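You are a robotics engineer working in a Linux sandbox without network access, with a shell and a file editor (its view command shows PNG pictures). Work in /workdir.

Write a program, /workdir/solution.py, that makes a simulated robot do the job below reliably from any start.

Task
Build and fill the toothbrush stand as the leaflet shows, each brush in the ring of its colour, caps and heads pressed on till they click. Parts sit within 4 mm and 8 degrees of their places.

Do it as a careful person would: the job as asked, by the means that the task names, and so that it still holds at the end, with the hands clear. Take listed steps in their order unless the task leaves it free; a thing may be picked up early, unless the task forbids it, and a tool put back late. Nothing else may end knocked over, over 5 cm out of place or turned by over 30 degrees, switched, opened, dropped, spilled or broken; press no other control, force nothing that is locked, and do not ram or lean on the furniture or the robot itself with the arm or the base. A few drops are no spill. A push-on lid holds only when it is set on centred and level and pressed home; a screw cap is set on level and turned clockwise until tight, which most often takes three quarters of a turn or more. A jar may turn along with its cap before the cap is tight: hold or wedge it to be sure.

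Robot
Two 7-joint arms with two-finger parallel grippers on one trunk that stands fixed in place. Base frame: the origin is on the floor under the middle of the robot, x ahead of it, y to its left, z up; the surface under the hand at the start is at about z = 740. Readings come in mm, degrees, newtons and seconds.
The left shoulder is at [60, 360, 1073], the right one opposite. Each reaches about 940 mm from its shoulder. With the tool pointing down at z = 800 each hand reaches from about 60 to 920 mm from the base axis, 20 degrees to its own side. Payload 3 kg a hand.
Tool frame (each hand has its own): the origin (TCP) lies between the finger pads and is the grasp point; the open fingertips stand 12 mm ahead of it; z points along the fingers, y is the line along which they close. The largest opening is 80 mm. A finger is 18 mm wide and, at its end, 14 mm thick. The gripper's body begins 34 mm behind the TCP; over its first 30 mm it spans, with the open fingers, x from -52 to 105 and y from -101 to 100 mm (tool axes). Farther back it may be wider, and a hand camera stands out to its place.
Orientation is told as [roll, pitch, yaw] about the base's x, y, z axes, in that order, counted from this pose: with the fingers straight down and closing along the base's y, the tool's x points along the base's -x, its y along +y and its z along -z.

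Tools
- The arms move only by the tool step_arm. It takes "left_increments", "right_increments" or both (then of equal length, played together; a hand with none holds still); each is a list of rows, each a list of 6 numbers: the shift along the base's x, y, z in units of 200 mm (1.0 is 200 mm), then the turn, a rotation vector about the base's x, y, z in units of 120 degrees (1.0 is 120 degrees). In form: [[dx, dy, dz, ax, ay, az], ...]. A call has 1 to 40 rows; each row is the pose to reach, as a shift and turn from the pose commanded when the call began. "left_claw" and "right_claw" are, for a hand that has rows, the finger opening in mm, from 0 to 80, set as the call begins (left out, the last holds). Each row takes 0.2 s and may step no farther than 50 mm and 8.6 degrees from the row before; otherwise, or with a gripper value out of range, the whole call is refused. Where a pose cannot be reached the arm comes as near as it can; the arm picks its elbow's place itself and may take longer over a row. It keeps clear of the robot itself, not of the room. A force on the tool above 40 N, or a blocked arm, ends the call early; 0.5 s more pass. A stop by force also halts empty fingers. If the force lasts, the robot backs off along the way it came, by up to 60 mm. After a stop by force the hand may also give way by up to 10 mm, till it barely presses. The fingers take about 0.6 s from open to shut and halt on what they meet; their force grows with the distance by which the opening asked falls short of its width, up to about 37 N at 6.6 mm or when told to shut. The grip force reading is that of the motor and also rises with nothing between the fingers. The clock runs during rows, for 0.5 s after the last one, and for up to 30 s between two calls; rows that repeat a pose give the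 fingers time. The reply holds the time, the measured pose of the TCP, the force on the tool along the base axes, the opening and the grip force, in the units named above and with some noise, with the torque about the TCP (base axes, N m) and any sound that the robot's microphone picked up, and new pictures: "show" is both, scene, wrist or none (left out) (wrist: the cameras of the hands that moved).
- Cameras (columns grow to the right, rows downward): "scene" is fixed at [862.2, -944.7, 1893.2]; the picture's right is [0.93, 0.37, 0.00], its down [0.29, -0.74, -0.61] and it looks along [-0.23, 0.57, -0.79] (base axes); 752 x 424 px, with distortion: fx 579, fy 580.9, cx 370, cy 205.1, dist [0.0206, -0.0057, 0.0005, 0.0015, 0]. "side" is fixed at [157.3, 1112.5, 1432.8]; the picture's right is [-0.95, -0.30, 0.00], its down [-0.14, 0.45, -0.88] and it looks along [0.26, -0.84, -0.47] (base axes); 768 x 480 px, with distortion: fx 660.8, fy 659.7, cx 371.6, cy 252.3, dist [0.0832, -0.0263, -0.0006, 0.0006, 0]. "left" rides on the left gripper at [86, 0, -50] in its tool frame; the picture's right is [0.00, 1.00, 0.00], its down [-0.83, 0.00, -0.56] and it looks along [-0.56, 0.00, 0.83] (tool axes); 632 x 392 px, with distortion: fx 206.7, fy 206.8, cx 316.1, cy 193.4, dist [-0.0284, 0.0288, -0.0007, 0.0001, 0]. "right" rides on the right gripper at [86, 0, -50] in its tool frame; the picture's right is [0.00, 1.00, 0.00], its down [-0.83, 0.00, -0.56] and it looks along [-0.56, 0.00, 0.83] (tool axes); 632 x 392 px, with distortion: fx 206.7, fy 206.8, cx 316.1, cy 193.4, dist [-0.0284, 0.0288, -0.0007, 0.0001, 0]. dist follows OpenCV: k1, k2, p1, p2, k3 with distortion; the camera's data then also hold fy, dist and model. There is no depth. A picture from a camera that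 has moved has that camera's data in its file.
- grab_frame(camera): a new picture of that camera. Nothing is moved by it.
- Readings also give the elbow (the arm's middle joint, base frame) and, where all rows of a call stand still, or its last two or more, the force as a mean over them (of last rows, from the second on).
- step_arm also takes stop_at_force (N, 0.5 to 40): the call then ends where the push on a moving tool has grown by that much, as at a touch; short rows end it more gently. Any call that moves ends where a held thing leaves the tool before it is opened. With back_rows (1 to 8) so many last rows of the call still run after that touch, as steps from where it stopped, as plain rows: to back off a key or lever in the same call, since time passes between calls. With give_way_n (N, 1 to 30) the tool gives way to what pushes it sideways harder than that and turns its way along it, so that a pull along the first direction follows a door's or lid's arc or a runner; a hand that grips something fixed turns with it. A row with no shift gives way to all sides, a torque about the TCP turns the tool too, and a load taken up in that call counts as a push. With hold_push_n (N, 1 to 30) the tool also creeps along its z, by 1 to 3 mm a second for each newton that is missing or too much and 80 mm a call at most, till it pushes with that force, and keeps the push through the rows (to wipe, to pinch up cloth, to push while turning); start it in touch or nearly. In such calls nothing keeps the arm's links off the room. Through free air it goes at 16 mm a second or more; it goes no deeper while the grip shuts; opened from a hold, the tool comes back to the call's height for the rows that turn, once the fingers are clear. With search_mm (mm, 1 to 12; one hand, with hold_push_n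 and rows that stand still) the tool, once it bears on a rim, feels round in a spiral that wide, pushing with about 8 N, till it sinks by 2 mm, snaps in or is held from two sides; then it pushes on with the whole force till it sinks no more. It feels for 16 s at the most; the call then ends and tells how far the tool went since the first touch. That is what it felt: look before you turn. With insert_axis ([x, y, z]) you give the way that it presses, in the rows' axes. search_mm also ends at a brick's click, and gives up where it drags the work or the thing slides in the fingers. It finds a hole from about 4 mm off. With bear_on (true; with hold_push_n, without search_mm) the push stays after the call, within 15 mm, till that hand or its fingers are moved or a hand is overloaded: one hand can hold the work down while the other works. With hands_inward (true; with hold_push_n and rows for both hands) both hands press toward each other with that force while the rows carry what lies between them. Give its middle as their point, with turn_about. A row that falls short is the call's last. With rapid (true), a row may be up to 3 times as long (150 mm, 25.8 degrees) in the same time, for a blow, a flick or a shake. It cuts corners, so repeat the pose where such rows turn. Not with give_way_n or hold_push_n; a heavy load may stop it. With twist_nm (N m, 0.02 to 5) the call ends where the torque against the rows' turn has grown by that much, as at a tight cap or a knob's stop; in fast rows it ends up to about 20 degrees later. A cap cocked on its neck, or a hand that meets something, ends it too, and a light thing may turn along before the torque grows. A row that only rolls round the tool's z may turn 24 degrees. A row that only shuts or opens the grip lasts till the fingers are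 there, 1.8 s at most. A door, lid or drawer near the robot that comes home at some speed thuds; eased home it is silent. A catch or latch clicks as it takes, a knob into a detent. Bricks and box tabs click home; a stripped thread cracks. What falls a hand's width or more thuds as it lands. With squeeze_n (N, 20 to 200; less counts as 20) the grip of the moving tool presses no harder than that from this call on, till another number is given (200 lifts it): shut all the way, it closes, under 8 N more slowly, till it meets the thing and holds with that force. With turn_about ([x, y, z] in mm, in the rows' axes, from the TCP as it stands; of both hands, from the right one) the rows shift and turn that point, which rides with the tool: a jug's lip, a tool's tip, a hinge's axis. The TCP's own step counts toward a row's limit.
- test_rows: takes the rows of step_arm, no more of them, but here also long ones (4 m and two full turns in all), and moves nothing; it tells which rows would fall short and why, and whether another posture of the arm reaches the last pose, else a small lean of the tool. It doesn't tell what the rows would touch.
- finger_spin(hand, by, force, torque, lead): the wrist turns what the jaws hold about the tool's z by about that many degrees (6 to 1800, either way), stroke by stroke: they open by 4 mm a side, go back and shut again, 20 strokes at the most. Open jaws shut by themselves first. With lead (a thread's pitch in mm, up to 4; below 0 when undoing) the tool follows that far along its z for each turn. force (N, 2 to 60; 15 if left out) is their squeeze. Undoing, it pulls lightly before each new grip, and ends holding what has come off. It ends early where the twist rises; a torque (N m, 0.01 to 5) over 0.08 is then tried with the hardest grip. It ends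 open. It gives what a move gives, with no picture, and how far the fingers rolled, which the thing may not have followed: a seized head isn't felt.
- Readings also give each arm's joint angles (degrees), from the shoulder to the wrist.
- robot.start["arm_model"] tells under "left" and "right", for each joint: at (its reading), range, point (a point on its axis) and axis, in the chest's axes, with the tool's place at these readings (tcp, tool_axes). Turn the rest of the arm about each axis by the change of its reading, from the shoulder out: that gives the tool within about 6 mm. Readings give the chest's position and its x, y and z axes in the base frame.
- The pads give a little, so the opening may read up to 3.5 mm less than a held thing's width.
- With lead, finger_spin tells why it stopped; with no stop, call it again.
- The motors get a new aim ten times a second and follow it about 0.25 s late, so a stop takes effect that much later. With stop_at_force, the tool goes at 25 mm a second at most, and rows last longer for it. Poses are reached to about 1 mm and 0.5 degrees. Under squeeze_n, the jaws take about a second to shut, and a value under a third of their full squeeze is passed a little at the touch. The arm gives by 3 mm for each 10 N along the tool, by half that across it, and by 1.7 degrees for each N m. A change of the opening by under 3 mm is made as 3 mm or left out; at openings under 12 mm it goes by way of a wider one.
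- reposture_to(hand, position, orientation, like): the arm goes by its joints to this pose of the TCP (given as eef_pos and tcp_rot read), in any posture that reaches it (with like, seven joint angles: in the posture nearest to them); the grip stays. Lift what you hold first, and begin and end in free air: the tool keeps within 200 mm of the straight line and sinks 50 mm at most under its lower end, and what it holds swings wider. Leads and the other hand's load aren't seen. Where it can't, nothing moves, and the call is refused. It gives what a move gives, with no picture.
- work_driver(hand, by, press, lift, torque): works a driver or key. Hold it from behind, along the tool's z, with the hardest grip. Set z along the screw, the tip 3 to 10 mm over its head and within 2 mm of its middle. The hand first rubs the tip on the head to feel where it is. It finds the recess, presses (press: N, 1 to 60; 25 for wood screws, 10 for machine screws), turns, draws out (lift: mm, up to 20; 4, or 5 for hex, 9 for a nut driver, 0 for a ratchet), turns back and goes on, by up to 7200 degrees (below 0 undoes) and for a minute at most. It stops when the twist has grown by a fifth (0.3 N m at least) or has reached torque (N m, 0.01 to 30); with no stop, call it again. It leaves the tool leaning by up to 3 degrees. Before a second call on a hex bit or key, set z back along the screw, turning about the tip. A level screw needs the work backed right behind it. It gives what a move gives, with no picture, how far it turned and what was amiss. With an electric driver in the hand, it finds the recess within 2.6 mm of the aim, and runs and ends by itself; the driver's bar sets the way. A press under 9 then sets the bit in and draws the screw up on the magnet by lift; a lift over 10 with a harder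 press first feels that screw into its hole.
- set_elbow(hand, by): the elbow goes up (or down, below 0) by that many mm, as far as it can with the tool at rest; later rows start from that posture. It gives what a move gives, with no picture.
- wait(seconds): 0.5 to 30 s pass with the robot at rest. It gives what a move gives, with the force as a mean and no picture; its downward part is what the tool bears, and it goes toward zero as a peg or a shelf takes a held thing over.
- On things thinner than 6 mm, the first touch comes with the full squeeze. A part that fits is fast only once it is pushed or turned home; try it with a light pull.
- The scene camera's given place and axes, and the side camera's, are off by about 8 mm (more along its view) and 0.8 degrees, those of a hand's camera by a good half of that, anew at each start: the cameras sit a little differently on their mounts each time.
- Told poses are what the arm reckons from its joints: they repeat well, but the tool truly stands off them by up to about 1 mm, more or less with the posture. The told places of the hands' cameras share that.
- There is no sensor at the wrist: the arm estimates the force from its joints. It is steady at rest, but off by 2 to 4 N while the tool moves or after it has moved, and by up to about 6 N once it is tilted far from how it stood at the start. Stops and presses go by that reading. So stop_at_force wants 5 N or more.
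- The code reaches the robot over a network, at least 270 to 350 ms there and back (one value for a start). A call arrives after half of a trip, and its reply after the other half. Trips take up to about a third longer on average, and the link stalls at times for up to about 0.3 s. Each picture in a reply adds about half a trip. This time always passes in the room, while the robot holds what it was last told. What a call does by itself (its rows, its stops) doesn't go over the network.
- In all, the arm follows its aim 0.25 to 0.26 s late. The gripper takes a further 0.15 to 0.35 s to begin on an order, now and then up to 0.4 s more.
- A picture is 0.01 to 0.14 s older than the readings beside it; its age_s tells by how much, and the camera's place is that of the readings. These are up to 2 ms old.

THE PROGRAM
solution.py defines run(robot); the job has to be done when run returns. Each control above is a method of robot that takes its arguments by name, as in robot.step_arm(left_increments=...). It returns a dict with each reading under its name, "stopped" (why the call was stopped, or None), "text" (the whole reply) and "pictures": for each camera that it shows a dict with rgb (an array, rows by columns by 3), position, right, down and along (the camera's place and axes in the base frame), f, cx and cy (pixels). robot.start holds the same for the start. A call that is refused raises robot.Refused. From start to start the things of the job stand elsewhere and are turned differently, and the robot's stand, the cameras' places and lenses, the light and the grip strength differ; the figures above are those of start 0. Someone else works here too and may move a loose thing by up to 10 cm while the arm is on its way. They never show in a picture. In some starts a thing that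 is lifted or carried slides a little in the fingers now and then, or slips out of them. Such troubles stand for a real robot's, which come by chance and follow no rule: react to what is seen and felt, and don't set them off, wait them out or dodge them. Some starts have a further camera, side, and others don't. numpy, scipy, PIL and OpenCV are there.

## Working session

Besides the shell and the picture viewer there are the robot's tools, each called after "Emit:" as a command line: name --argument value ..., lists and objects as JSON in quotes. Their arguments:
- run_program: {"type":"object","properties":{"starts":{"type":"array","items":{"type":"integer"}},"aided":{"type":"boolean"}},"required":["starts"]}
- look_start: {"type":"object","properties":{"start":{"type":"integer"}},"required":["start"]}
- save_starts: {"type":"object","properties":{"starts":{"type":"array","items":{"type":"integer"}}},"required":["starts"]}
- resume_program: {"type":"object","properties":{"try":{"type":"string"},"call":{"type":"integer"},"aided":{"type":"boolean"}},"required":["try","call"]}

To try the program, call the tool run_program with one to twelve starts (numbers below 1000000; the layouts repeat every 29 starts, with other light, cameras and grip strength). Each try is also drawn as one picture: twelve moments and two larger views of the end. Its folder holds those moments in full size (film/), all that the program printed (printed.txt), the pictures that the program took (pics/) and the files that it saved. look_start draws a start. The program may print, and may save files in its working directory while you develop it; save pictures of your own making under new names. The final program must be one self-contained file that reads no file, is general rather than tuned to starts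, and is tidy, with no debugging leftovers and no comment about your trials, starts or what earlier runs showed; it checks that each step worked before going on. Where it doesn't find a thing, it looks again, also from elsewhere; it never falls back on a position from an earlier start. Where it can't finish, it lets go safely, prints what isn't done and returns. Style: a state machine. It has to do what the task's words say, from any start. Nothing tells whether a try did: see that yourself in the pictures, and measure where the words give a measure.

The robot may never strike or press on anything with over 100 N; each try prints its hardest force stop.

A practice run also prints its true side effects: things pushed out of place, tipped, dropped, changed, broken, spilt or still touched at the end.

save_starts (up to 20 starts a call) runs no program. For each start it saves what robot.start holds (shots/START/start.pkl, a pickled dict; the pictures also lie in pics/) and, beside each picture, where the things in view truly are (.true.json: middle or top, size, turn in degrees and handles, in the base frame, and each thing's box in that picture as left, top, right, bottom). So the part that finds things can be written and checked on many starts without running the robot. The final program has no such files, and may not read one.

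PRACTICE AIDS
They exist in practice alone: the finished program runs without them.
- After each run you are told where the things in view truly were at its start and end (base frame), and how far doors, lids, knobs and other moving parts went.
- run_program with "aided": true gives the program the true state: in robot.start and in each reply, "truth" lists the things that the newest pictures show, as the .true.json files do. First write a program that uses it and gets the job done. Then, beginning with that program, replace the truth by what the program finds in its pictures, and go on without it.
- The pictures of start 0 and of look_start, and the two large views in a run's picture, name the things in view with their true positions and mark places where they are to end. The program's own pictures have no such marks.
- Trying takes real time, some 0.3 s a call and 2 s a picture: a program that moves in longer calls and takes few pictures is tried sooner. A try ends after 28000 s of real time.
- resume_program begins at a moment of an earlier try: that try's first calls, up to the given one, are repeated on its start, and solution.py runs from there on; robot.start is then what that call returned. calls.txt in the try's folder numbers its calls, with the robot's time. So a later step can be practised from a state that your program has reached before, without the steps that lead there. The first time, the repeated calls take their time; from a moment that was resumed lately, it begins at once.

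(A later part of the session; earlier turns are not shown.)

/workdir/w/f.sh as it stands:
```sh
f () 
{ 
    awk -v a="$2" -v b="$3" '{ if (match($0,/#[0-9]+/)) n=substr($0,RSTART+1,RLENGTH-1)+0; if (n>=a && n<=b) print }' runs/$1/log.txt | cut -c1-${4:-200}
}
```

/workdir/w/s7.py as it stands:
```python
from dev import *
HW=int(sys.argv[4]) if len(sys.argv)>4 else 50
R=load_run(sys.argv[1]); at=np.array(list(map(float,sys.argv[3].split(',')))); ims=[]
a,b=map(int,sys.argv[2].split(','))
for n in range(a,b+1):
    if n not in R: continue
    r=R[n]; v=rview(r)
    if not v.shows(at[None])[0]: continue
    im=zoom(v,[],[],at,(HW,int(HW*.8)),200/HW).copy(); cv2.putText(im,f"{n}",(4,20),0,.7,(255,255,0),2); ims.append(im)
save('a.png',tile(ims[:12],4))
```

Emit:
run_program --starts '[508,509,510,511,512,513,514,515,516,517,518,521]'

```text
start 508: the program ran to its end; ended at 848 s after 332 calls; force stops 0; side effects: none; picture: runs/039_start508/film.png
truly, at the start (base frame, mm): bamboo base middle [698.0, -125.0, 753.0], turned -85.0 degrees; side board middle [650.0, 185.0, 784.0], turned -90.0 degrees; rinsing cup middle [449.0, 129.0, 775.0], turned 60.0 degrees; side board middle [650.0, 125.0, 784.0], turned -90.0 degrees; rinsing cup middle [486.0, 38.0, 775.0], turned -151.0 degrees; brush shelf middle [739.0, 266.0, 762.0], turned -88.0 degrees; pink brush handle middle [801.0, -458.0, 810.0], turned -97.0 degrees; green brush handle middle [814.0, -359.0, 810.0], turned -97.0 degrees; blue brush handle middle [795.0, -508.0, 810.0], turned -97.0 degrees; orange brush handle middle [808.0, -409.0, 810.0], turned -97.0 degrees; toothpaste dispenser middle [490.0, -131.0, 789.0], turned 166.0 degrees; sand timer middle [619.0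, -392.0, 774.0], turned -30.0 degrees; pin cap middle [522.0, 252.0, 747.0], turned -31.0 degrees; pin cap middle [568.0, 205.0, 747.0], turned -114.0 degrees; pink brush head middle [758.0, -402.0, 778.0], turned -97.0 degrees; green brush head middle [745.0, -501.0, 778.0], turned -97.0 degrees
truly, at the end (base frame, mm): bamboo base middle [698.0, -125.0, 753.0], turned -85.0 degrees; side board middle [728.0, 0.0, 787.0], turned -85.0 degrees; rinsing cup middle [671.0, -224.0, 793.0], turned 66.0 degrees; side board middle [749.0, -243.0, 787.0], turned -85.0 degrees; rinsing cup middle [655.0, -33.0, 793.0], turned -161.0 degrees; brush shelf middle [739.0, -122.0, 811.0], turned -85.0 degrees; pink brush handle middle [732.0, -43.0, 812.0], turned -84.0 degrees; green brush handle middle [736.0, -95.0, 812.0], turned -85.0 degrees; blue brush handle middle [741.0, -148.0, 812.0], turned -85.0 degrees; orange brush handle middle [746.0, -200.0, 812.0], turned -85.0 degrees; toothpaste dispenser middle [659.0, -101.0, 797.0], turned 170.0 degrees; sand timer middle [666.0, -157.0, 782.0], turned -92.0 degrees; pin cap middle [749.0, -243.0, 823.0], turned -27.0 degrees; pin cap middle [728.0, 0.0, 823.0], turned -117.0 degrees; pink brush head middle [731.0, -43.0, 892.0], turned -85.0 degrees; green brush head middle [735.0, -96.0, 892.0], turned -84.0 degrees
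The stand is built and filled.
| placed 17 calls 332 cpu 110

start 509: the program ran to its end; ended at 969 s after 366 calls; force stops 0; side effects: none; picture: runs/039_start509/film.png
truly, at the start (base frame, mm): bamboo base middle [487.0, 18.0, 753.0], turned -4.0 degrees; side board middle [553.0, 267.0, 784.0], turned -93.0 degrees; rinsing cup middle [697.0, 71.0, 775.0], turned -77.0 degrees; side board middle [550.0, 208.0, 784.0], turned -93.0 degrees; rinsing cup middle [440.0, 277.0, 775.0], turned 24.0 degrees; brush shelf middle [680.0, 361.0, 762.0], turned -99.0 degrees; pink brush handle middle [725.0, -320.0, 810.0], turned -80.0 degrees; green brush handle middle [709.0, -221.0, 810.0], turned -80.0 degrees; blue brush handle middle [734.0, -369.0, 810.0], turned -80.0 degrees; orange brush handle middle [717.0, -270.0, 810.0], turned -80.0 degrees; toothpaste dispenser middle [466.0, -271.0, 789.0], turned -125.0 degrees; sand timer middle [581.0, -120.0, 774.0], turned 156.0 degrees; pin cap middle [391.0, 141.0, 747.0], turned -53.0 degrees; pin cap middle [766.0, 165.0, 747.0], turned -144.0 degrees; pink brush head middle [667.0, -279.0, 778.0], turned -80.0 degrees; green brush head middle [684.0, -377.0, 778.0], turned -80.0 degrees
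truly, at the end (base frame, mm): bamboo base middle [487.0, 18.0, 753.0], turned -4.0 degrees; side board middle [611.0, 51.0, 787.0], turned -4.0 degrees; rinsing cup middle [389.0, -11.0, 793.0], turned -102.0 degrees; side board middle [368.0, 66.0, 787.0], turned 176.0 degrees; rinsing cup middle [581.0, -24.0, 793.0], turned 22.0 degrees; brush shelf middle [490.0, 59.0, 811.0], turned -3.0 degrees; pink brush handle middle [411.0, 62.0, 812.0], turned -3.0 degrees; green brush handle middle [464.0, 60.0, 812.0], turned -4.0 degrees; blue brush handle middle [516.0, 57.0, 812.0], turned -3.0 degrees; orange brush handle middle [567.0, 54.0, 812.0], turned -3.0 degrees; toothpaste dispenser middle [457.0, -15.0, 797.0], turned -129.0 degrees; sand timer middle [513.0, -19.0, 782.0], turned 152.0 degrees; pin cap middle [611.0, 51.0, 823.0], turned -53.0 degrees; pin cap middle [368.0, 66.0, 823.0], turned -148.0 degrees; pink brush head middle [411.0, 61.0, 892.0], turned -3.0 degrees; green brush head middle [464.0, 59.0, 892.0], turned -2.0 degrees
missed #83 shelf height 20.4 ; find #311 cup cup [696.2  ; plan #325 cup ; The stand is built and filled.
| placed 17 calls 366 cpu 130

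start 510: the program ran to its end; ended at 903 s after 330 calls; force stops 0; side effects: none; picture: runs/039_start510/film.png
truly, at the start (base frame, mm): bamboo base middle [652.0, 15.0, 753.0], turned -74.0 degrees; side board middle [649.0, 361.0, 784.0], turned -87.0 degrees; rinsing cup middle [558.0, 268.0, 775.0], turned 142.0 degrees; side board middle [652.0, 302.0, 784.0], turned -87.0 degrees; rinsing cup middle [494.0, 420.0, 775.0], turned 86.0 degrees; brush shelf middle [803.0, 401.0, 762.0], turned -78.0 degrees; pink brush handle middle [782.0, -321.0, 810.0], turned -93.0 degrees; green brush handle middle [787.0, -221.0, 810.0], turned -93.0 degrees; blue brush handle middle [779.0, -371.0, 810.0], turned -93.0 degrees; orange brush handle middle [784.0, -271.0, 810.0], turned -93.0 degrees; toothpaste dispenser middle [533.0, -341.0, 789.0], turned 32.0 degrees; sand timer middle [506.0, -281.0, 774.0], turned 78.0 degrees; pin cap middle [455.0, 285.0, 747.0], turned 23.0 degrees; pin cap middle [567.0, 392.0, 747.0], turned -107.0 degrees; pink brush head middle [734.0, -269.0, 778.0], turned -93.0 degrees; green brush head middle [729.0, -369.0, 778.0], turned -93.0 degrees
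truly, at the end (base frame, mm): bamboo base middle [652.0, 15.0, 753.0], turned -74.0 degrees; side board middle [657.0, 143.0, 787.0], turned -74.0 degrees; rinsing cup middle [591.0, 98.0, 793.0], turned -147.0 degrees; side board middle [724.0, -91.0, 787.0], turned -75.0 degrees; rinsing cup middle [644.0, -88.0, 793.0], turned -107.0 degrees; brush shelf middle [691.0, 26.0, 811.0], turned -74.0 degrees; pink brush handle middle [670.0, 101.0, 812.0], turned -74.0 degrees; green brush handle middle [684.0, 52.0, 812.0], turned -74.0 degrees; blue brush handle middle [698.0, 2.0, 812.0], turned -74.0 degrees; orange brush handle middle [711.0, -48.0, 812.0], turned -74.0 degrees; toothpaste dispenser middle [610.0, 32.0, 797.0], turned 32.0 degrees; sand timer middle [626.0, -22.0, 782.0], turned -38.0 degrees; pin cap middle [724.0, -91.0, 823.0], turned 19.0 degrees; pin cap middle [657.0, 143.0, 823.0], turned -101.0 degrees; pink brush head middle [669.0, 101.0, 892.0], turned -74.0 degrees; green brush head middle [683.0, 52.0, 892.0], turned -74.0 degrees
The stand is built and filled.
| placed 17 calls 330 cpu 112

start 511: the program ran to its end; ended at 399 s after 149 calls; force stops 0; side effects: none; picture: runs/039_start511/film.png
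truly, at the start (base frame, mm): bamboo base middle [574.0, 8.0, 753.0], turned 171.0 degrees; side board middle [589.0, 400.0, 784.0], turned -118.0 degrees; rinsing cup middle [491.0, 186.0, 775.0], turned -110.0 degrees; side board middle [561.0, 347.0, 784.0], turned -118.0 degrees; rinsing cup middle [453.0, 329.0, 775.0], turned -102.0 degrees; brush shelf middle [715.0, 342.0, 762.0], turned -87.0 degrees; pink brush handle middle [665.0, -279.0, 810.0], turned -91.0 degrees; green brush handle middle [667.0, -179.0, 810.0], turned -91.0 degrees; blue brush handle middle [665.0, -329.0, 810.0], turned -91.0 degrees; orange brush handle middle [666.0, -229.0, 810.0], turned -91.0 degrees; toothpaste dispenser middle [471.0, -212.0, 789.0], turned -16.0 degrees; sand timer middle [531.0, -123.0, 774.0], turned -21.0 degrees; pin cap middle [500.0, 599.0, 747.0], turned -118.0 degrees; pin cap middle [496.0, 496.0, 747.0], turned -52.0 degrees; pink brush head middle [616.0, -228.0, 778.0], turned -91.0 degrees; green brush head middle [614.0, -328.0, 778.0], turned -91.0 degrees
truly, at the end (base frame, mm): bamboo base middle [574.0, 8.0, 753.0], turned 171.0 degrees; side board middle [689.0, -49.0, 787.0], turned 171.0 degrees; rinsing cup middle [491.0, 186.0, 775.0], turned -110.0 degrees; side board middle [447.0, -13.0, 787.0], turned 171.0 degrees; rinsing cup middle [453.0, 329.0, 775.0], turned -102.0 degrees; brush shelf middle [689.0, 307.0, 755.0], turned -89.0 degrees; pink brush handle middle [665.0, -279.0, 810.0], turned -91.0 degrees; green brush handle middle [667.0, -179.0, 810.0], turned -91.0 degrees; blue brush handle middle [665.0, -329.0, 810.0], turned -91.0 degrees; orange brush handle middle [666.0, -229.0, 810.0], turned -91.0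 degrees; toothpaste dispenser middle [471.0, -212.0, 789.0], turned -16.0 degrees; sand timer middle [531.0, -123.0, 774.0], turned -21.0 degrees; pin cap middle [500.0, 599.0, 747.0], turned -118.0 degrees; pin cap middle [496.0, 496.0, 747.0], turned -52.0 degrees; pink brush head middle [616.0, -228.0, 778.0], turned -91.0 degrees; green brush head middle [614.0, -328.0, 778.0], turned -91.0 degrees
slipped #76 shelf ; find #78 shelf shelf [672.8; plan #92 shelf ; slipped #101 shelf ; find #103 shelf shelf [686.5; plan #117 shelf ; slipped #126 shelf ; find #128 shelf shelf [691. ; plan #144 shelf ; plan #147 shelf ; give_up #148 shelf ; Not done: shelf, cap, cap, pink handle, green handle, blue handle, orange handle, pink head, green head, blue head, orange head, timer, dispenser, cup, cup.
| placed 2 calls 149 cpu 57

start 512: the program ran to its end; ended at 982 s after 367 calls; force stops 0; side effects: none; picture: runs/039_start512/film.png
truly, at the start (base frame, mm): bamboo base middle [709.0, -100.0, 753.0], turned -110.0 degrees; side board middle [617.0, 165.0, 784.0], turned -84.0 degrees; rinsing cup middle [517.0, 120.0, 775.0], turned 89.0 degrees; side board middle [623.0, 106.0, 784.0], turned -84.0 degrees; rinsing cup middle [589.0, 265.0, 775.0], turned 123.0 degrees; brush shelf middle [741.0, 210.0, 762.0], turned -85.0 degrees; pink brush handle middle [725.0, -477.0, 810.0], turned -87.0 degrees; green brush handle middle [720.0, -377.0, 810.0], turned -87.0 degrees; blue brush handle middle [727.0, -527.0, 810.0], turned -87.0 degrees; orange brush handle middle [723.0, -427.0, 810.0], turned -87.0 degrees; toothpaste dispenser middle [514.0, -48.0, 789.0], turned -110.0 degrees; sand timer middle [577.0, -324.0, 774.0],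 turned 132.0 degrees; pin cap middle [508.0, 205.0, 747.0], turned -49.0 degrees; pin cap middle [608.0, 352.0, 747.0], turned 18.0 degrees; pink brush head middle [672.0, -429.0, 778.0], turned -87.0 degrees; green brush head middle [677.0, -529.0, 778.0], turned -87.0 degrees
truly, at the end (base frame, mm): bamboo base middle [709.0, -100.0, 753.0], turned -110.0 degrees; side board middle [705.0, -228.0, 787.0], turned -110.0 degrees; rinsing cup middle [643.0, -178.0, 793.0], turned 87.0 degrees; side board middle [788.0, 1.0, 787.0], turned -110.0 degrees; rinsing cup middle [708.0, 2.0, 793.0], turned 137.0 degrees; brush shelf middle [747.0, -114.0, 811.0], turned -110.0 degrees; pink brush handle middle [774.0, -41.0, 812.0], turned -110.0 degrees; green brush handle middle [756.0, -89.0, 812.0], turned -110.0 degrees; blue brush handle middle [739.0, -138.0, 812.0], turned -110.0 degrees; orange brush handle middle [721.0, -187.0, 812.0], turned -110.0 degrees; toothpaste dispenser middle [685.0, -62.0, 797.0], turned -112.0 degrees; sand timer middle [666.0, -114.0, 782.0], turned 25.0 degrees; pin cap middle [705.0, -228.0, 823.0], turned -46.0 degrees; pin cap middle [788.0, 1.0, 823.0], turned 149.0 degrees; pink brush head middle [772.0, -41.0, 892.0], turned -110.0 degrees; green brush head middle [755.0, -89.0, 892.0], turned -109.0 degrees
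plan #84 shelf ; missed #99 shelf height 10.6 ; The stand is built and filled.
| placed 17 calls 367 cpu 117

start 513: the program ran to its end; ended at 863 s after 294 calls; force stops 0; side effects: none; picture: runs/039_start513/film.png
truly, at the start (base frame, mm): bamboo base middle [724.0, 8.0, 753.0], turned 80.0 degrees; side board middle [581.0, 301.0, 784.0], turned -77.0 degrees; rinsing cup middle [569.0, -76.0, 775.0], turned -25.0 degrees; side board middle [594.0, 242.0, 784.0], turned -77.0 degrees; rinsing cup middle [512.0, 84.0, 775.0], turned 176.0 degrees; brush shelf middle [768.0, 352.0, 762.0], turned -84.0 degrees; pink brush handle middle [800.0, -370.0, 810.0], turned -106.0 degrees; green brush handle middle [828.0, -273.0, 810.0], turned -106.0 degrees; blue brush handle middle [786.0, -418.0, 810.0], turned -106.0 degrees; orange brush handle middle [814.0, -322.0, 810.0], turned -106.0 degrees; toothpaste dispenser middle [601.0, -215.0, 789.0], turned -40.0 degrees; sand timer middle [703.0, -173.0, 774.0], turned 101.0 degrees; pin cap middle [486.0, 277.0, 747.0], turned -17.0 degrees; pin cap middle [496.0, 144.0, 747.0], turned 74.0 degrees; pink brush head middle [766.0, -308.0, 778.0], turned -106.0 degrees; green brush head middle [738.0, -404.0, 778.0], turned -106.0 degrees
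truly, at the end (base frame, mm): bamboo base middle [724.0, 8.0, 753.0], turned 80.0 degrees; side board middle [707.0, 135.0, 787.0], turned -100.0 degrees; rinsing cup middle [569.0, -76.0, 775.0], turned -25.0 degrees; side board middle [663.0, -105.0, 787.0], turned -100.0 degrees; rinsing cup middle [512.0, 84.0, 775.0], turned 176.0 degrees; brush shelf middle [685.0, 16.0, 811.0], turned 80.0 degrees; pink brush handle middle [671.0, -61.0, 812.0], turned 79.0 degrees; green brush handle middle [681.0, -10.0, 812.0], turned 79.0 degrees; blue brush handle middle [690.0, 41.0, 812.0], turned 80.0 degrees; orange brush handle middle [699.0, 92.0, 812.0], turned 80.0 degrees; toothpaste dispenser middle [601.0, -215.0, 789.0], turned -40.0 degrees; sand timer middle [703.0, -173.0, 774.0], turned 101.0 degrees; pin cap middle [663.0, -105.0, 823.0], turned -13.0 degrees; pin cap middle [707.0, 135.0, 823.0], turned 76.0 degrees; pink brush head middle [672.0, -61.0, 892.0], turned 79.0 degrees; green brush head middle [682.0, -10.0, 892.0], turned 81.0 degrees
shift #249 head; missed #254 head height 14.1 ; missed #260 head height 14.0 ; missed #267 head height 13.6 ; shift #270 head; find #281 head blue head [6; plan #291 head ; plan #293 head ; give_up #293 head ; Not done: blue head, orange head, timer, dispenser, cup, cup.
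| placed 11 calls 294 cpu 130

start 514: the program ran to its end; ended at 976 s after 360 calls; force stops 0; side effects: none; picture: runs/039_start514/film.png
truly, at the start (base frame, mm): bamboo base middle [638.0, 72.0, 753.0], turned -96.0 degrees; side board middle [568.0, 385.0, 784.0], turned -90.0 degrees; rinsing cup middle [577.0, 528.0, 775.0], turned -84.0 degrees; side board middle [568.0, 325.0, 784.0], turned -90.0 degrees; rinsing cup middle [465.0, 146.0, 775.0], turned -61.0 degrees; brush shelf middle [721.0, 395.0, 762.0], turned -90.0 degrees; pink brush handle middle [659.0, -247.0, 810.0], turned -98.0 degrees; green brush handle middle [672.0, -148.0, 810.0], turned -98.0 degrees; blue brush handle middle [652.0, -297.0, 810.0], turned -98.0 degrees; orange brush handle middle [665.0, -198.0, 810.0], turned -98.0 degrees; toothpaste dispenser middle [494.0, 43.0, 789.0], turned 166.0 degrees; sand timer middle [511.0, -171.0, 774.0], turned 83.0 degrees; pin cap middle [775.0, 166.0, 747.0], turned -104.0 degrees; pin cap middle [460.0, 333.0, 747.0], turned 81.0 degrees; pink brush head middle [616.0, -191.0, 778.0], turned -98.0 degrees; green brush head middle [602.0, -290.0, 778.0], turned -98.0 degrees
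truly, at the end (base frame, mm): bamboo base middle [638.0, 72.0, 753.0], turned -96.0 degrees; side board middle [666.0, -54.0, 787.0], turned -96.0 degrees; rinsing cup middle [612.0, 171.0, 793.0], turned -81.0 degrees; side board middle [690.0, 189.0, 787.0], turned -95.0 degrees; rinsing cup middle [593.0, -21.0, 793.0], turned 104.0 degrees; brush shelf middle [679.0, 68.0, 811.0], turned -96.0 degrees; pink brush handle middle [686.0, 145.0, 812.0], turned -96.0 degrees; green brush handle middle [681.0, 93.0, 812.0], turned -95.0 degrees; blue brush handle middle [675.0, 41.0, 812.0], turned -96.0 degrees; orange brush handle middle [671.0, -10.0, 812.0], turned -95.0 degrees; toothpaste dispenser middle [604.0, 102.0, 797.0], turned 163.0 degrees; sand timer middle [600.0, 47.0, 782.0], turned -53.0 degrees; pin cap middle [666.0, -54.0, 823.0], turned -80.0 degrees; pin cap middle [690.0, 189.0, 823.0], turned 86.0 degrees; pink brush head middle [685.0, 145.0, 892.0], turned -96.0 degrees; green brush head middle [680.0, 93.0, 892.0], turned -96.0 degrees
plan #295 dispenser ; missed #308 dispenser height 9.1 e; shift #310 dispenser; missed #317 dispenser height 9.2 e; The stand is built and filled.
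| placed 17 calls 360 cpu 122

start 515: the program ran to its end; ended at 348 s after 185 calls; force stops 0; side effects: none; picture: runs/039_start515/film.png
truly, at the start (base frame, mm): bamboo base middle [418.0, -14.0, 753.0], turned -90.0 degrees; side board middle [428.0, 384.0, 784.0], turned -85.0 degrees; rinsing cup middle [342.0, 182.0, 775.0], turned 111.0 degrees; side board middle [434.0, 324.0, 784.0], turned -85.0 degrees; rinsing cup middle [280.0, 311.0, 775.0], turned -139.0 degrees; brush shelf middle [579.0, 404.0, 762.0], turned -63.0 degrees; pink brush handle middle [613.0, -252.0, 810.0], turned -71.0 degrees; green brush handle middle [580.0, -158.0, 810.0], turned -71.0 degrees; blue brush handle middle [630.0, -300.0, 810.0], turned -71.0 degrees; orange brush handle middle [597.0, -205.0, 810.0], turned -71.0 degrees; toothpaste dispenser middle [357.0, -280.0, 789.0], turned 97.0 degrees; sand timer middle [562.0, -38.0, 774.0], turned 51.0 degrees; pin cap middle [535.0, 167.0, 747.0], turned -123.0 degrees; pin cap middle [257.0, 379.0, 747.0], turned 148.0 degrees; pink brush head middle [549.0, -222.0, 778.0], turned -71.0 degrees; green brush head middle [582.0, -316.0, 778.0], turned -71.0 degrees
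truly, at the end (base frame, mm): bamboo base middle [418.0, -14.0, 753.0], turned -90.0 degrees; side board middle [459.0, -136.0, 787.0], turned -90.0 degrees; rinsing cup middle [342.0, 182.0, 775.0], turned 111.0 degrees; side board middle [458.0, 109.0, 787.0], turned -90.0 degrees; rinsing cup middle [280.0, 311.0, 775.0], turned -139.0 degrees; brush shelf middle [459.0, -14.0, 811.0], turned -90.0 degrees; pink brush handle middle [613.0, -252.0, 810.0], turned -71.0 degrees; green brush handle middle [580.0, -158.0, 810.0], turned -71.0 degrees; blue brush handle middle [630.0, -300.0, 810.0], turned -71.0 degrees; orange brush handle middle [597.0, -205.0, 810.0], turned -71.0 degrees; toothpaste dispenser middle [357.0, -280.0, 789.0], turned 97.0 degrees; sand timer middle [562.0, -38.0, 774.0], turned 51.0 degrees; pin cap middle [458.0, 109.0, 823.0], turned -123.0 degrees; pin cap middle [257.0, 379.0, 747.0], turned 148.0 degrees; pink brush head middle [549.0, -222.0, 778.0], turned -71.0 degrees; green brush head middle [582.0, -316.0, 778.0], turned -71.0 degrees
plan #144 cap ; give_up #184 cap ; Not done: cap, pink handle, green handle, blue handle, orange handle, pink head, green head, blue head, orange head, timer, dispenser, cup, cup.
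| placed 4 calls 185 cpu 77

start 516: the program ran to its end; ended at 976 s after 363 calls; force stops 0; side effects: none; picture: runs/039_start516/film.png
truly, at the start (base frame, mm): bamboo base middle [551.0, 21.0, 753.0], turned -70.0 degrees; side board middle [655.0, 301.0, 784.0], turned -110.0 degrees; rinsing cup middle [541.0, 328.0, 775.0], turned -164.0 degrees; side board middle [635.0, 245.0, 784.0], turned -110.0 degrees; rinsing cup middle [436.0, 367.0, 775.0], turned 21.0 degrees; brush shelf middle [776.0, 345.0, 762.0], turned -76.0 degrees; pink brush handle middle [732.0, -333.0, 810.0], turned -91.0 degrees; green brush handle middle [734.0, -233.0, 810.0], turned -91.0 degrees; blue brush handle middle [731.0, -383.0, 810.0], turned -91.0 degrees; orange brush handle middle [733.0, -283.0, 810.0], turned -91.0 degrees; toothpaste dispenser middle [611.0, -376.0, 789.0], turned -86.0 degrees; sand timer middle [423.0, -190.0, 774.0], turned -146.0 degrees; pin cap middle [715.0, 60.0, 747.0], turned -48.0 degrees; pin cap middle [492.0, 230.0, 747.0], turned 61.0 degrees; pink brush head middle [683.0, -282.0, 778.0], turned -91.0 degrees; green brush head middle [681.0, -382.0, 778.0], turned -91.0 degrees
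truly, at the end (base frame, mm): bamboo base middle [551.0, 21.0, 753.0], turned -70.0 degrees; side board middle [631.0, -80.0, 787.0], turned -70.0 degrees; rinsing cup middle [483.0, 99.0, 793.0], turned -160.0 degrees; side board middle [546.0, 149.0, 787.0], turned -70.0 degrees; rinsing cup middle [551.0, -82.0, 793.0], turned -4.0 degrees; brush shelf middle [589.0, 35.0, 811.0], turned -70.0 degrees; pink brush handle middle [561.0, 109.0, 812.0], turned -71.0 degrees; green brush handle middle [580.0, 59.0, 812.0], turned -70.0 degrees; blue brush handle middle [597.0, 11.0, 812.0], turned -69.0 degrees; orange brush handle middle [616.0, -39.0, 812.0], turned -70.0 degrees; toothpaste dispenser middle [508.0, 34.0, 797.0], turned -82.0 degrees; sand timer middle [526.0, -18.0, 782.0], turned -143.0 degrees; pin cap middle [546.0, 149.0, 823.0], turned -48.0 degrees; pin cap middle [631.0, -80.0, 823.0], turned 57.0 degrees; pink brush head middle [560.0, 108.0, 892.0], turned -70.0 degrees; green brush head middle [579.0, 58.0, 892.0], turned -69.0 degrees
slipped #177 handle ; find #179 handle orange handl; plan #194 handle ; shift #312 dispenser; The stand is built and filled.
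| placed 17 calls 363 cpu 128

start 517: the program ran to its end; ended at 989 s after 361 calls; force stops 0; side effects: none; picture: runs/039_start517/film.png
truly, at the start (base frame, mm): bamboo base middle [630.0, -47.0, 753.0], turned 2.0 degrees; side board middle [595.0, 187.0, 784.0], turned -87.0 degrees; rinsing cup middle [505.0, 251.0, 775.0], turned 50.0 degrees; side board middle [598.0, 127.0, 784.0], turned -87.0 degrees; rinsing cup middle [645.0, 335.0, 775.0], turned 115.0 degrees; brush shelf middle [768.0, 284.0, 762.0], turned -90.0 degrees; pink brush handle middle [679.0, -301.0, 810.0], turned -102.0 degrees; green brush handle middle [699.0, -203.0, 810.0], turned -102.0 degrees; blue brush handle middle [669.0, -350.0, 810.0], turned -102.0 degrees; orange brush handle middle [689.0, -252.0, 810.0], turned -102.0 degrees; toothpaste dispenser middle [772.0, -171.0, 789.0], turned -2.0 degrees; sand timer middle [775.0, -278.0, 774.0], turned 116.0 degrees; pin cap middle [925.0, 289.0, 747.0], turned 106.0 degrees; pin cap middle [739.0, 79.0, 747.0], turned -1.0 degrees; pink brush head middle [640.0, -242.0, 778.0], turned -102.0 degrees; green brush head middle [620.0, -340.0, 778.0], turned -102.0 degrees
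truly, at the end (base frame, mm): bamboo base middle [630.0, -47.0, 753.0], turned 2.0 degrees; side board middle [751.0, -3.0, 787.0], turned -178.0 degrees; rinsing cup middle [728.0, -79.0, 793.0], turned 54.0 degrees; side board middle [507.0, -10.0, 787.0], turned 2.0 degrees; rinsing cup middle [536.0, -86.0, 793.0], turned 97.0 degrees; brush shelf middle [629.0, -7.0, 811.0], turned 2.0 degrees; pink brush handle middle [550.0, -9.0, 812.0], turned 2.0 degrees; green brush handle middle [603.0, -8.0, 812.0], turned 0.0 degrees; blue brush handle middle [654.0, -6.0, 812.0], turned 2.0 degrees; orange brush handle middle [707.0, -4.0, 812.0], turned 3.0 degrees; toothpaste dispenser middle [604.0, -83.0, 797.0], turned -40.0 degrees; sand timer middle [660.0, -81.0, 782.0], turned 117.0 degrees; pin cap middle [751.0, -3.0, 823.0], turned 67.0 degrees; pin cap middle [507.0, -10.0, 823.0], turned 0.0 degrees; pink brush head middle [551.0, -11.0, 892.0], turned 1.0 degrees; green brush head middle [603.0, -9.0, 892.0], turned 1.0 degrees
missed #78 shelf height 10.1 ; missed #85 shelf height 10.4 ; shift #119 cap; set_down #119 cap ; plan #127 cap ; The stand is built and filled.
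| placed 17 calls 361 cpu 126

start 518: the program ran to its end; ended at 958 s after 346 calls; force stops 0; side effects: none; picture: runs/039_start518/film.png
truly, at the start (base frame, mm): bamboo base middle [612.0, -35.0, 753.0], turned 168.0 degrees; side board middle [566.0, 374.0, 784.0], turned -96.0 degrees; rinsing cup middle [518.0, 552.0, 775.0], turned -161.0 degrees; side board middle [559.0, 314.0, 784.0], turned -96.0 degrees; rinsing cup middle [486.0, 127.0, 775.0], turned -133.0 degrees; brush shelf middle [711.0, 324.0, 762.0], turned -95.0 degrees; pink brush handle middle [770.0, -281.0, 810.0], turned -80.0 degrees; green brush handle middle [753.0, -182.0, 810.0], turned -80.0 degrees; blue brush handle middle [778.0, -330.0, 810.0], turned -80.0 degrees; orange brush handle middle [761.0, -231.0, 810.0], turned -80.0 degrees; toothpaste dispenser middle [496.0, -366.0, 789.0], turned -68.0 degrees; sand timer middle [525.0, -206.0, 774.0], turned 10.0 degrees; pin cap middle [796.0, 397.0, 747.0], turned -36.0 degrees; pin cap middle [443.0, 444.0, 747.0], turned -8.0 degrees; pink brush head middle [712.0, -240.0, 778.0], turned -80.0 degrees; green brush head middle [729.0, -338.0, 778.0], turned -80.0 degrees
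truly, at the end (base frame, mm): bamboo base middle [612.0, -35.0, 753.0], turned 168.0 degrees; side board middle [484.0, -49.0, 787.0], turned -12.0 degrees; rinsing cup middle [713.0, -20.0, 793.0], turned -160.0 degrees; side board middle [723.0, -99.0, 787.0], turned 169.0 degrees; rinsing cup middle [525.0, 20.0, 793.0], turned -72.0 degrees; brush shelf middle [604.0, -74.0, 811.0], turned 168.0 degrees; pink brush handle middle [680.0, -90.0, 812.0], turned 167.0 degrees; green brush handle middle [629.0, -80.0, 812.0], turned 168.0 degrees; blue brush handle middle [578.0, -69.0, 812.0], turned 168.0 degrees; orange brush handle middle [528.0, -58.0, 812.0], turned 168.0 degrees; toothpaste dispenser middle [646.0, -5.0, 797.0], turned -70.0 degrees; sand timer middle [592.0, 5.0, 782.0], turned 4.0 degrees; pin cap middle [723.0, -99.0, 823.0], turned -96.0 degrees; pin cap middle [484.0, -49.0, 823.0], turned -10.0 degrees; pink brush head middle [681.0, -88.0, 892.0], turned 169.0 degrees; green brush head middle [630.0, -79.0, 892.0], turned 169.0 degrees
shift #199 head; missed #205 head height 17.9 ; The stand is built and filled.
| placed 17 calls 346 cpu 122

start 521: the program ran to its end; ended at 906 s after 373 calls; force stops 0; side effects: none; picture: runs/039_start521/film.png
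truly, at the start (base frame, mm): bamboo base middle [683.0, -32.0, 753.0], turned -83.0 degrees; side board middle [665.0, 267.0, 784.0], turned -80.0 degrees; rinsing cup middle [493.0, 94.0, 775.0], turned 33.0 degrees; side board middle [675.0, 208.0, 784.0], turned -80.0 degrees; rinsing cup middle [575.0, 223.0, 775.0], turned -7.0 degrees; brush shelf middle [782.0, 319.0, 762.0], turned -100.0 degrees; pink brush handle middle [813.0, -371.0, 810.0], turned -103.0 degrees; green brush handle middle [835.0, -274.0, 810.0], turned -103.0 degrees; blue brush handle middle [802.0, -420.0, 810.0], turned -103.0 degrees; orange brush handle middle [824.0, -323.0, 810.0], turned -103.0 degrees; toothpaste dispenser middle [596.0, -362.0, 789.0], turned -166.0 degrees; sand timer middle [690.0, -328.0, 774.0], turned 4.0 degrees; pin cap middle [824.0, 149.0, 747.0], turned -121.0 degrees; pin cap middle [516.0, 176.0, 747.0], turned 150.0 degrees; pink brush head middle [775.0, -311.0, 778.0], turned -103.0 degrees; green brush head middle [753.0, -409.0, 778.0], turned -103.0 degrees
truly, at the end (base frame, mm): bamboo base middle [683.0, -32.0, 753.0], turned -83.0 degrees; side board middle [739.0, -148.0, 787.0], turned -83.0 degrees; rinsing cup middle [660.0, -131.0, 793.0], turned 38.0 degrees; side board middle [708.0, 95.0, 787.0], turned -83.0 degrees; rinsing cup middle [636.0, 58.0, 793.0], turned 54.0 degrees; brush shelf middle [724.0, -27.0, 811.0], turned -83.0 degrees; pink brush handle middle [714.0, 51.0, 812.0], turned -83.0 degrees; green brush handle middle [721.0, -1.0, 812.0], turned -83.0 degrees; blue brush handle middle [727.0, -53.0, 812.0], turned -83.0 degrees; orange brush handle middle [733.0, -104.0, 812.0], turned -83.0 degrees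; toothpaste dispenser middle [645.0, -8.0, 797.0], turned -169.0 degrees; sand timer middle [652.0, -64.0, 782.0], turned 34.0 degrees; pin cap middle [708.0, 95.0, 823.0], turned -117.0 degrees; pin cap middle [739.0, -148.0, 823.0], turned 130.0 degrees; pink brush head middle [713.0, 51.0, 892.0], turned -83.0 degrees; green brush head middle [719.0, -2.0, 892.0], turned -83.0 degrees
plan #123 cap ; The stand is built and filled.
| placed 17 calls 373 cpu 117
```

```bash
cd /workdir; . w/f.sh; f 039_start511 66 150 210 | grep -v "  search" | grep -v next_step | grep -v "^   #.*LOOK" | cut -c1-200
```

```text
   #66 t195 l n2 [447.5 -13.  800.4] h-9/0 e[0. 0. 0.] 0.0 F[-0.8, 0.9, 0.1] w64.4 q3:-13    
== verify #66 ('board', 'white', 122) 
  fit base v2 d(tool)[-0.03, -0.17, 0.03] r[0. 0. 0.] -> [573.9   8.7 740.7] y171.2 l0.0 q0.96/934 c0.94
  fit board v2 d(tool)[1.21, -0.61, -0.5] r[0.2 0.3 0. ] -> [445.9 -12.5 749.2] y-8.9 l0.4 q0.80/149 c0.73
== plan #68 ('shelf', 'white', 0) 
== approach #69 ('shelf', 'white', 0) shelf left cost 0.3 spin 0 end [566.3 -31.  806. ] tilt 0>0
  fit shelf v1 d(tool)[0.27, 0.83, -0.34] r[ 0.  -0.1  0. ] -> [714.5 342.  757.3] y-87.4 l0.1 q0.96/450 c0.96
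  fit shelf v2 d(tool)[0.11, -0.05, -0.58] r[ 0.  -0.1 -0. ] -> [714.5 341.8 757.6] y-87.4 l0.1 q0.98/888 c0.96
== grasp #71 ('shelf', 'white', 0) 
   #72 t207 l n1 [714.9 341.8 786.1] h92/0 e[ 0.4 -0.   0.2] 0.3 F[-0.6, 0.3, -0.4] w56.4 q3:-32    
   #73 t209 l n5 [713.7 341.6 770.2] h93/0 e[-0.8 -0.2  0.2] 0.3 F[-0.5, 0.3, 0.4] w56.4 q3:-31 {'stop_at_force': 10}   
  fit shelf v1 d(tool)[-0.17, 0.06, -0.61] r[ 0. -0.  0.] -> [714.4 342.  757.6] y-87.4 l0.1 q0.98/329 c0.96
  fit shelf v3 d(tool)[0.14, -0.02, -0.66] r[ 0.  -0.1  0. ] -> [714.5 341.9 757.7] y-87.4 l0.1 q0.98/1217 c0.96
  fit shelf v1 d(tool)[-0.04, 0.74, -0.0] r[ 0.1 -0.   0. ] -> [713.7 341.9 757.7] y-87.4 l0.1 q0.97/313 c0.99
== carry #75 ('shelf', 'white', 0) 
   SLIPPED [672.6 239.6 814.2] 8.5 stopped in row 6 (left hand): the held thing left the tool; the commanded pose is now the measured one
== slipped #76 ('shelf', 'white', 0) 
   #77 t216 l n2 [672.7 240.2 873.9] h65/0 e[ 0.1  0.6 -0.3] 0.2 F[-1.1, 0.6, -0.2] w56.4 q3:-31    
== find #78 ('shelf', 'white', 0) shelf [672.8 239.9 740. ] y-115.5 l0.0
  locate shelf 0.97 [698.1 310.9 756.5] y-91.2 l13.5
== examine #84 ('shelf', 'white', 0) shelf [698.1 310.9 756.5] y-91.2 l13.5
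  locate shelf 0.98 [698.9 310.9 755.8] y-91.2 l14.6
  orient shelf [698.9 310.9 755.8] y-91.2 l14.7 centre [696.5 310.2 765.2] axis [-0.24, -0.07, 0.97] b0.98
== plan #92 ('shelf', 'white', 0) 
== approach #94 ('shelf', 'white', 0) shelf left cost 2.9 spin 0 end [566.3 -31.  806. ] tilt 15>0
  fit shelf v1 d(tool)[-0.61, -0.7, -0.44] r[ 0.6 -0.2  0.1] -> [698.1 310.3 756. ] y-91.3 l14.1 q0.99/490 c0.96
  fit shelf v2 d(tool)[-0.11, 0.12, -0.0] r[-0.1  0.  -0. ] -> [698.2 310.2 756. ] y-91.3 l14.2 q0.99/943 c0.96
== grasp #96 ('shelf', 'white', 0) 
   #97 t266 l n1 [695.9 309.  799.6] h-92/14 e[ 0.6 -0.3  0.3] 0.1 F[-0.1, 1.6, -0.6] w55.9 q3:8    
   #98 t268 l n10 [694.9 308.8 768.4] h-92/14 e[-0.4 -0.5  0.4] 0.2 F[0.6, 1.4, 0.6] w55.9 q3:6 {'stop_at_force': 10}   
  fit shelf v1 d(tool)[-0.04, 0.29, 0.04] r[-0.2  0.1  0. ] -> [698.5 310.2 756. ] y-91.3 l14.5 q0.98/329 c0.97
  fit shelf v3 d(tool)[0.04, -0.15, -0.05] r[-0.2 -0.   0. ] -> [698.4 310.2 756. ] y-91.4 l14.7 q0.99/1274 c0.95
  fit shelf v1 d(tool)[-0.19, -0.37, -0.03] r[ 0.2  0.  -0.1] -> [698. 310. 756.] y-91.3 l14.5 q0.97/303 c0.96
== carry #100 ('shelf', 'white', 0) 
   SLIPPED [685.8 285.9 813. ] 33.4 stopped in row 4 (left hand): the held thing left the tool; the commanded pose is now the measured one
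== slipped #101 ('shelf', 'white', 0) 
   #102 t275 l n2 [686.  285.7 872.7] h-98/14 e[ 0.2 -0.2 -0.3] 0.2 F[1.1, -0.1, -0.9] w55.7 q3:16    
== find #103 ('shelf', 'white', 0) shelf [686.5 286.  740. ] y-97.6 l0.0
  locate shelf 0.97 [699.1 309.2 756.1] y-90.8 l13.4
== examine #109 ('shelf', 'white', 0) shelf [699.1 309.2 756.1] y-90.8 l13.4
  locate shelf 0.97 [699.4 308.8 755.3] y-90.8 l14.3
  orient shelf [699.3 308.8 755.3] y-90.8 l14.3 centre [697.1 308.1 764.7] axis [-0.24, -0.07, 0.97] b0.97
== plan #117 ('shelf', 'white', 0) 
== approach #119 ('shelf', 'white', 0) shelf left cost 2.9 spin 0 end [566.3 -31.  806. ] tilt 14>0
  fit shelf v1 d(tool)[0.37, -0.28, -0.65] r[ 0.3 -0.   0.2] -> [698.9 309.1 755.9] y-91.0 l14.0 q0.99/496 c0.99
  fit shelf v2 d(tool)[-0.05, 0.13, -0.24] r[-0.2  0.  -0. ] -> [699.  309.1 756.2] y-91.0 l14.2 q0.99/946 c0.94
== grasp #121 ('shelf', 'white', 0) 
   #122 t322 l n1 [695.6 308.7 799.5] h-92/14 e[-0.5  0.5  0.1] 0.2 F[0.2, -0.1, 0.6] w55.7 q3:-20    
   #123 t325 l n9 [696.5 308.2 767.8] h-92/14 e[ 0.4  0.  -0.4] 0.2 F[-0.9, 1.5, 0.9] w55.7 q3:-17 {'stop_at_force': 10}   
  fit shelf v1 d(tool)[-0.43, 0.41, 0.15] r[-0.1 -0.   0. ] -> [699.4 308.6 756.1] y-91.0 l14.3 q0.98/326 c1.00
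  fit shelf v3 d(tool)[0.4, -0.28, -0.16] r[-0.2  0.  -0. ] -> [699.1 309.  756.2] y-91.0 l14.5 q0.99/1270 c0.95
  fit shelf v1 d(tool)[0.43, 0.75, 0.06] r[-0.2 -0.   0. ] -> [699.9 309.4 756.3] y-91.0 l14.6 q0.95/307 c0.97
== carry #125 ('shelf', 'white', 0) 
   SLIPPED [690.4 292.7 811.9] 0.0 stopped in row 4 (left hand): the held thing left the tool; the commanded pose is now the measured one
== slipped #126 ('shelf', 'white', 0) 
   #127 t332 l n2 [690.7 292.3 871.3] h-96/14 e[ 0.3 -0.4 -0.6] 0.2 F[-0.3, 1.0, 0.3] w55.9 q3:-24    
== find #128 ('shelf', 'white', 0) shelf [691.  292.9 740. ] y-95.6 l0.0
  locate shelf 0.96 [690.8 308.4 751. ] y-89.4 l27.2
== examine #135 ('shelf', 'white', 0) shelf [690.8 308.4 751. ] y-89.4 l27.2
   #143 t372 l n22 [723.  312.6 871.4] h-105/2 e[0.2 0.1 0.7] 0.3 F[0.2, -0.8, -0.7] w79.8 q3:-10    
  locate shelf 0.96 [690.7 308.1 750.5] y-89.4 l27.4
  orient shelf [690.7 308.1 750.6] y-89.4 l27.4 centre [686.3 308.  759.2] axis [-0.46, -0.01, 0.89] b0.96
== plan #144 ('shelf', 'white', 0) 
   #145 t388 l n21 [ 582.9  644.5 1017.2] h-16/3 e[-0.6  0.5  0.1] 0.5 F[1.0, -0.5, 0.1] w79.8 q3:-28    
   #146 t391 l n8 [ 539.9  739.4 1060.1] h29/0 e[-0.1 -0.6  0.1] 0.6 F[0.1, 1.4, -0.2] w79.8 q3:-39    
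== plan #147 ('shelf', 'white', 0) 
== give_up #148 ('shelf', 'white', 0) 
== finish #148 ('shelf', 'white', 0) 
   #149 t399 l n3 [ 540.8  740.  1060.1] h30/0 e[0.8 0.  0.1] 0.2 F[-0.3, 1.6, -0.3] w79.8 q3:-39    
```

```bash
cd /workdir/w; python3 s7.py 039_start511 72,144 690,320,755 130
```

```text
(no output)
```

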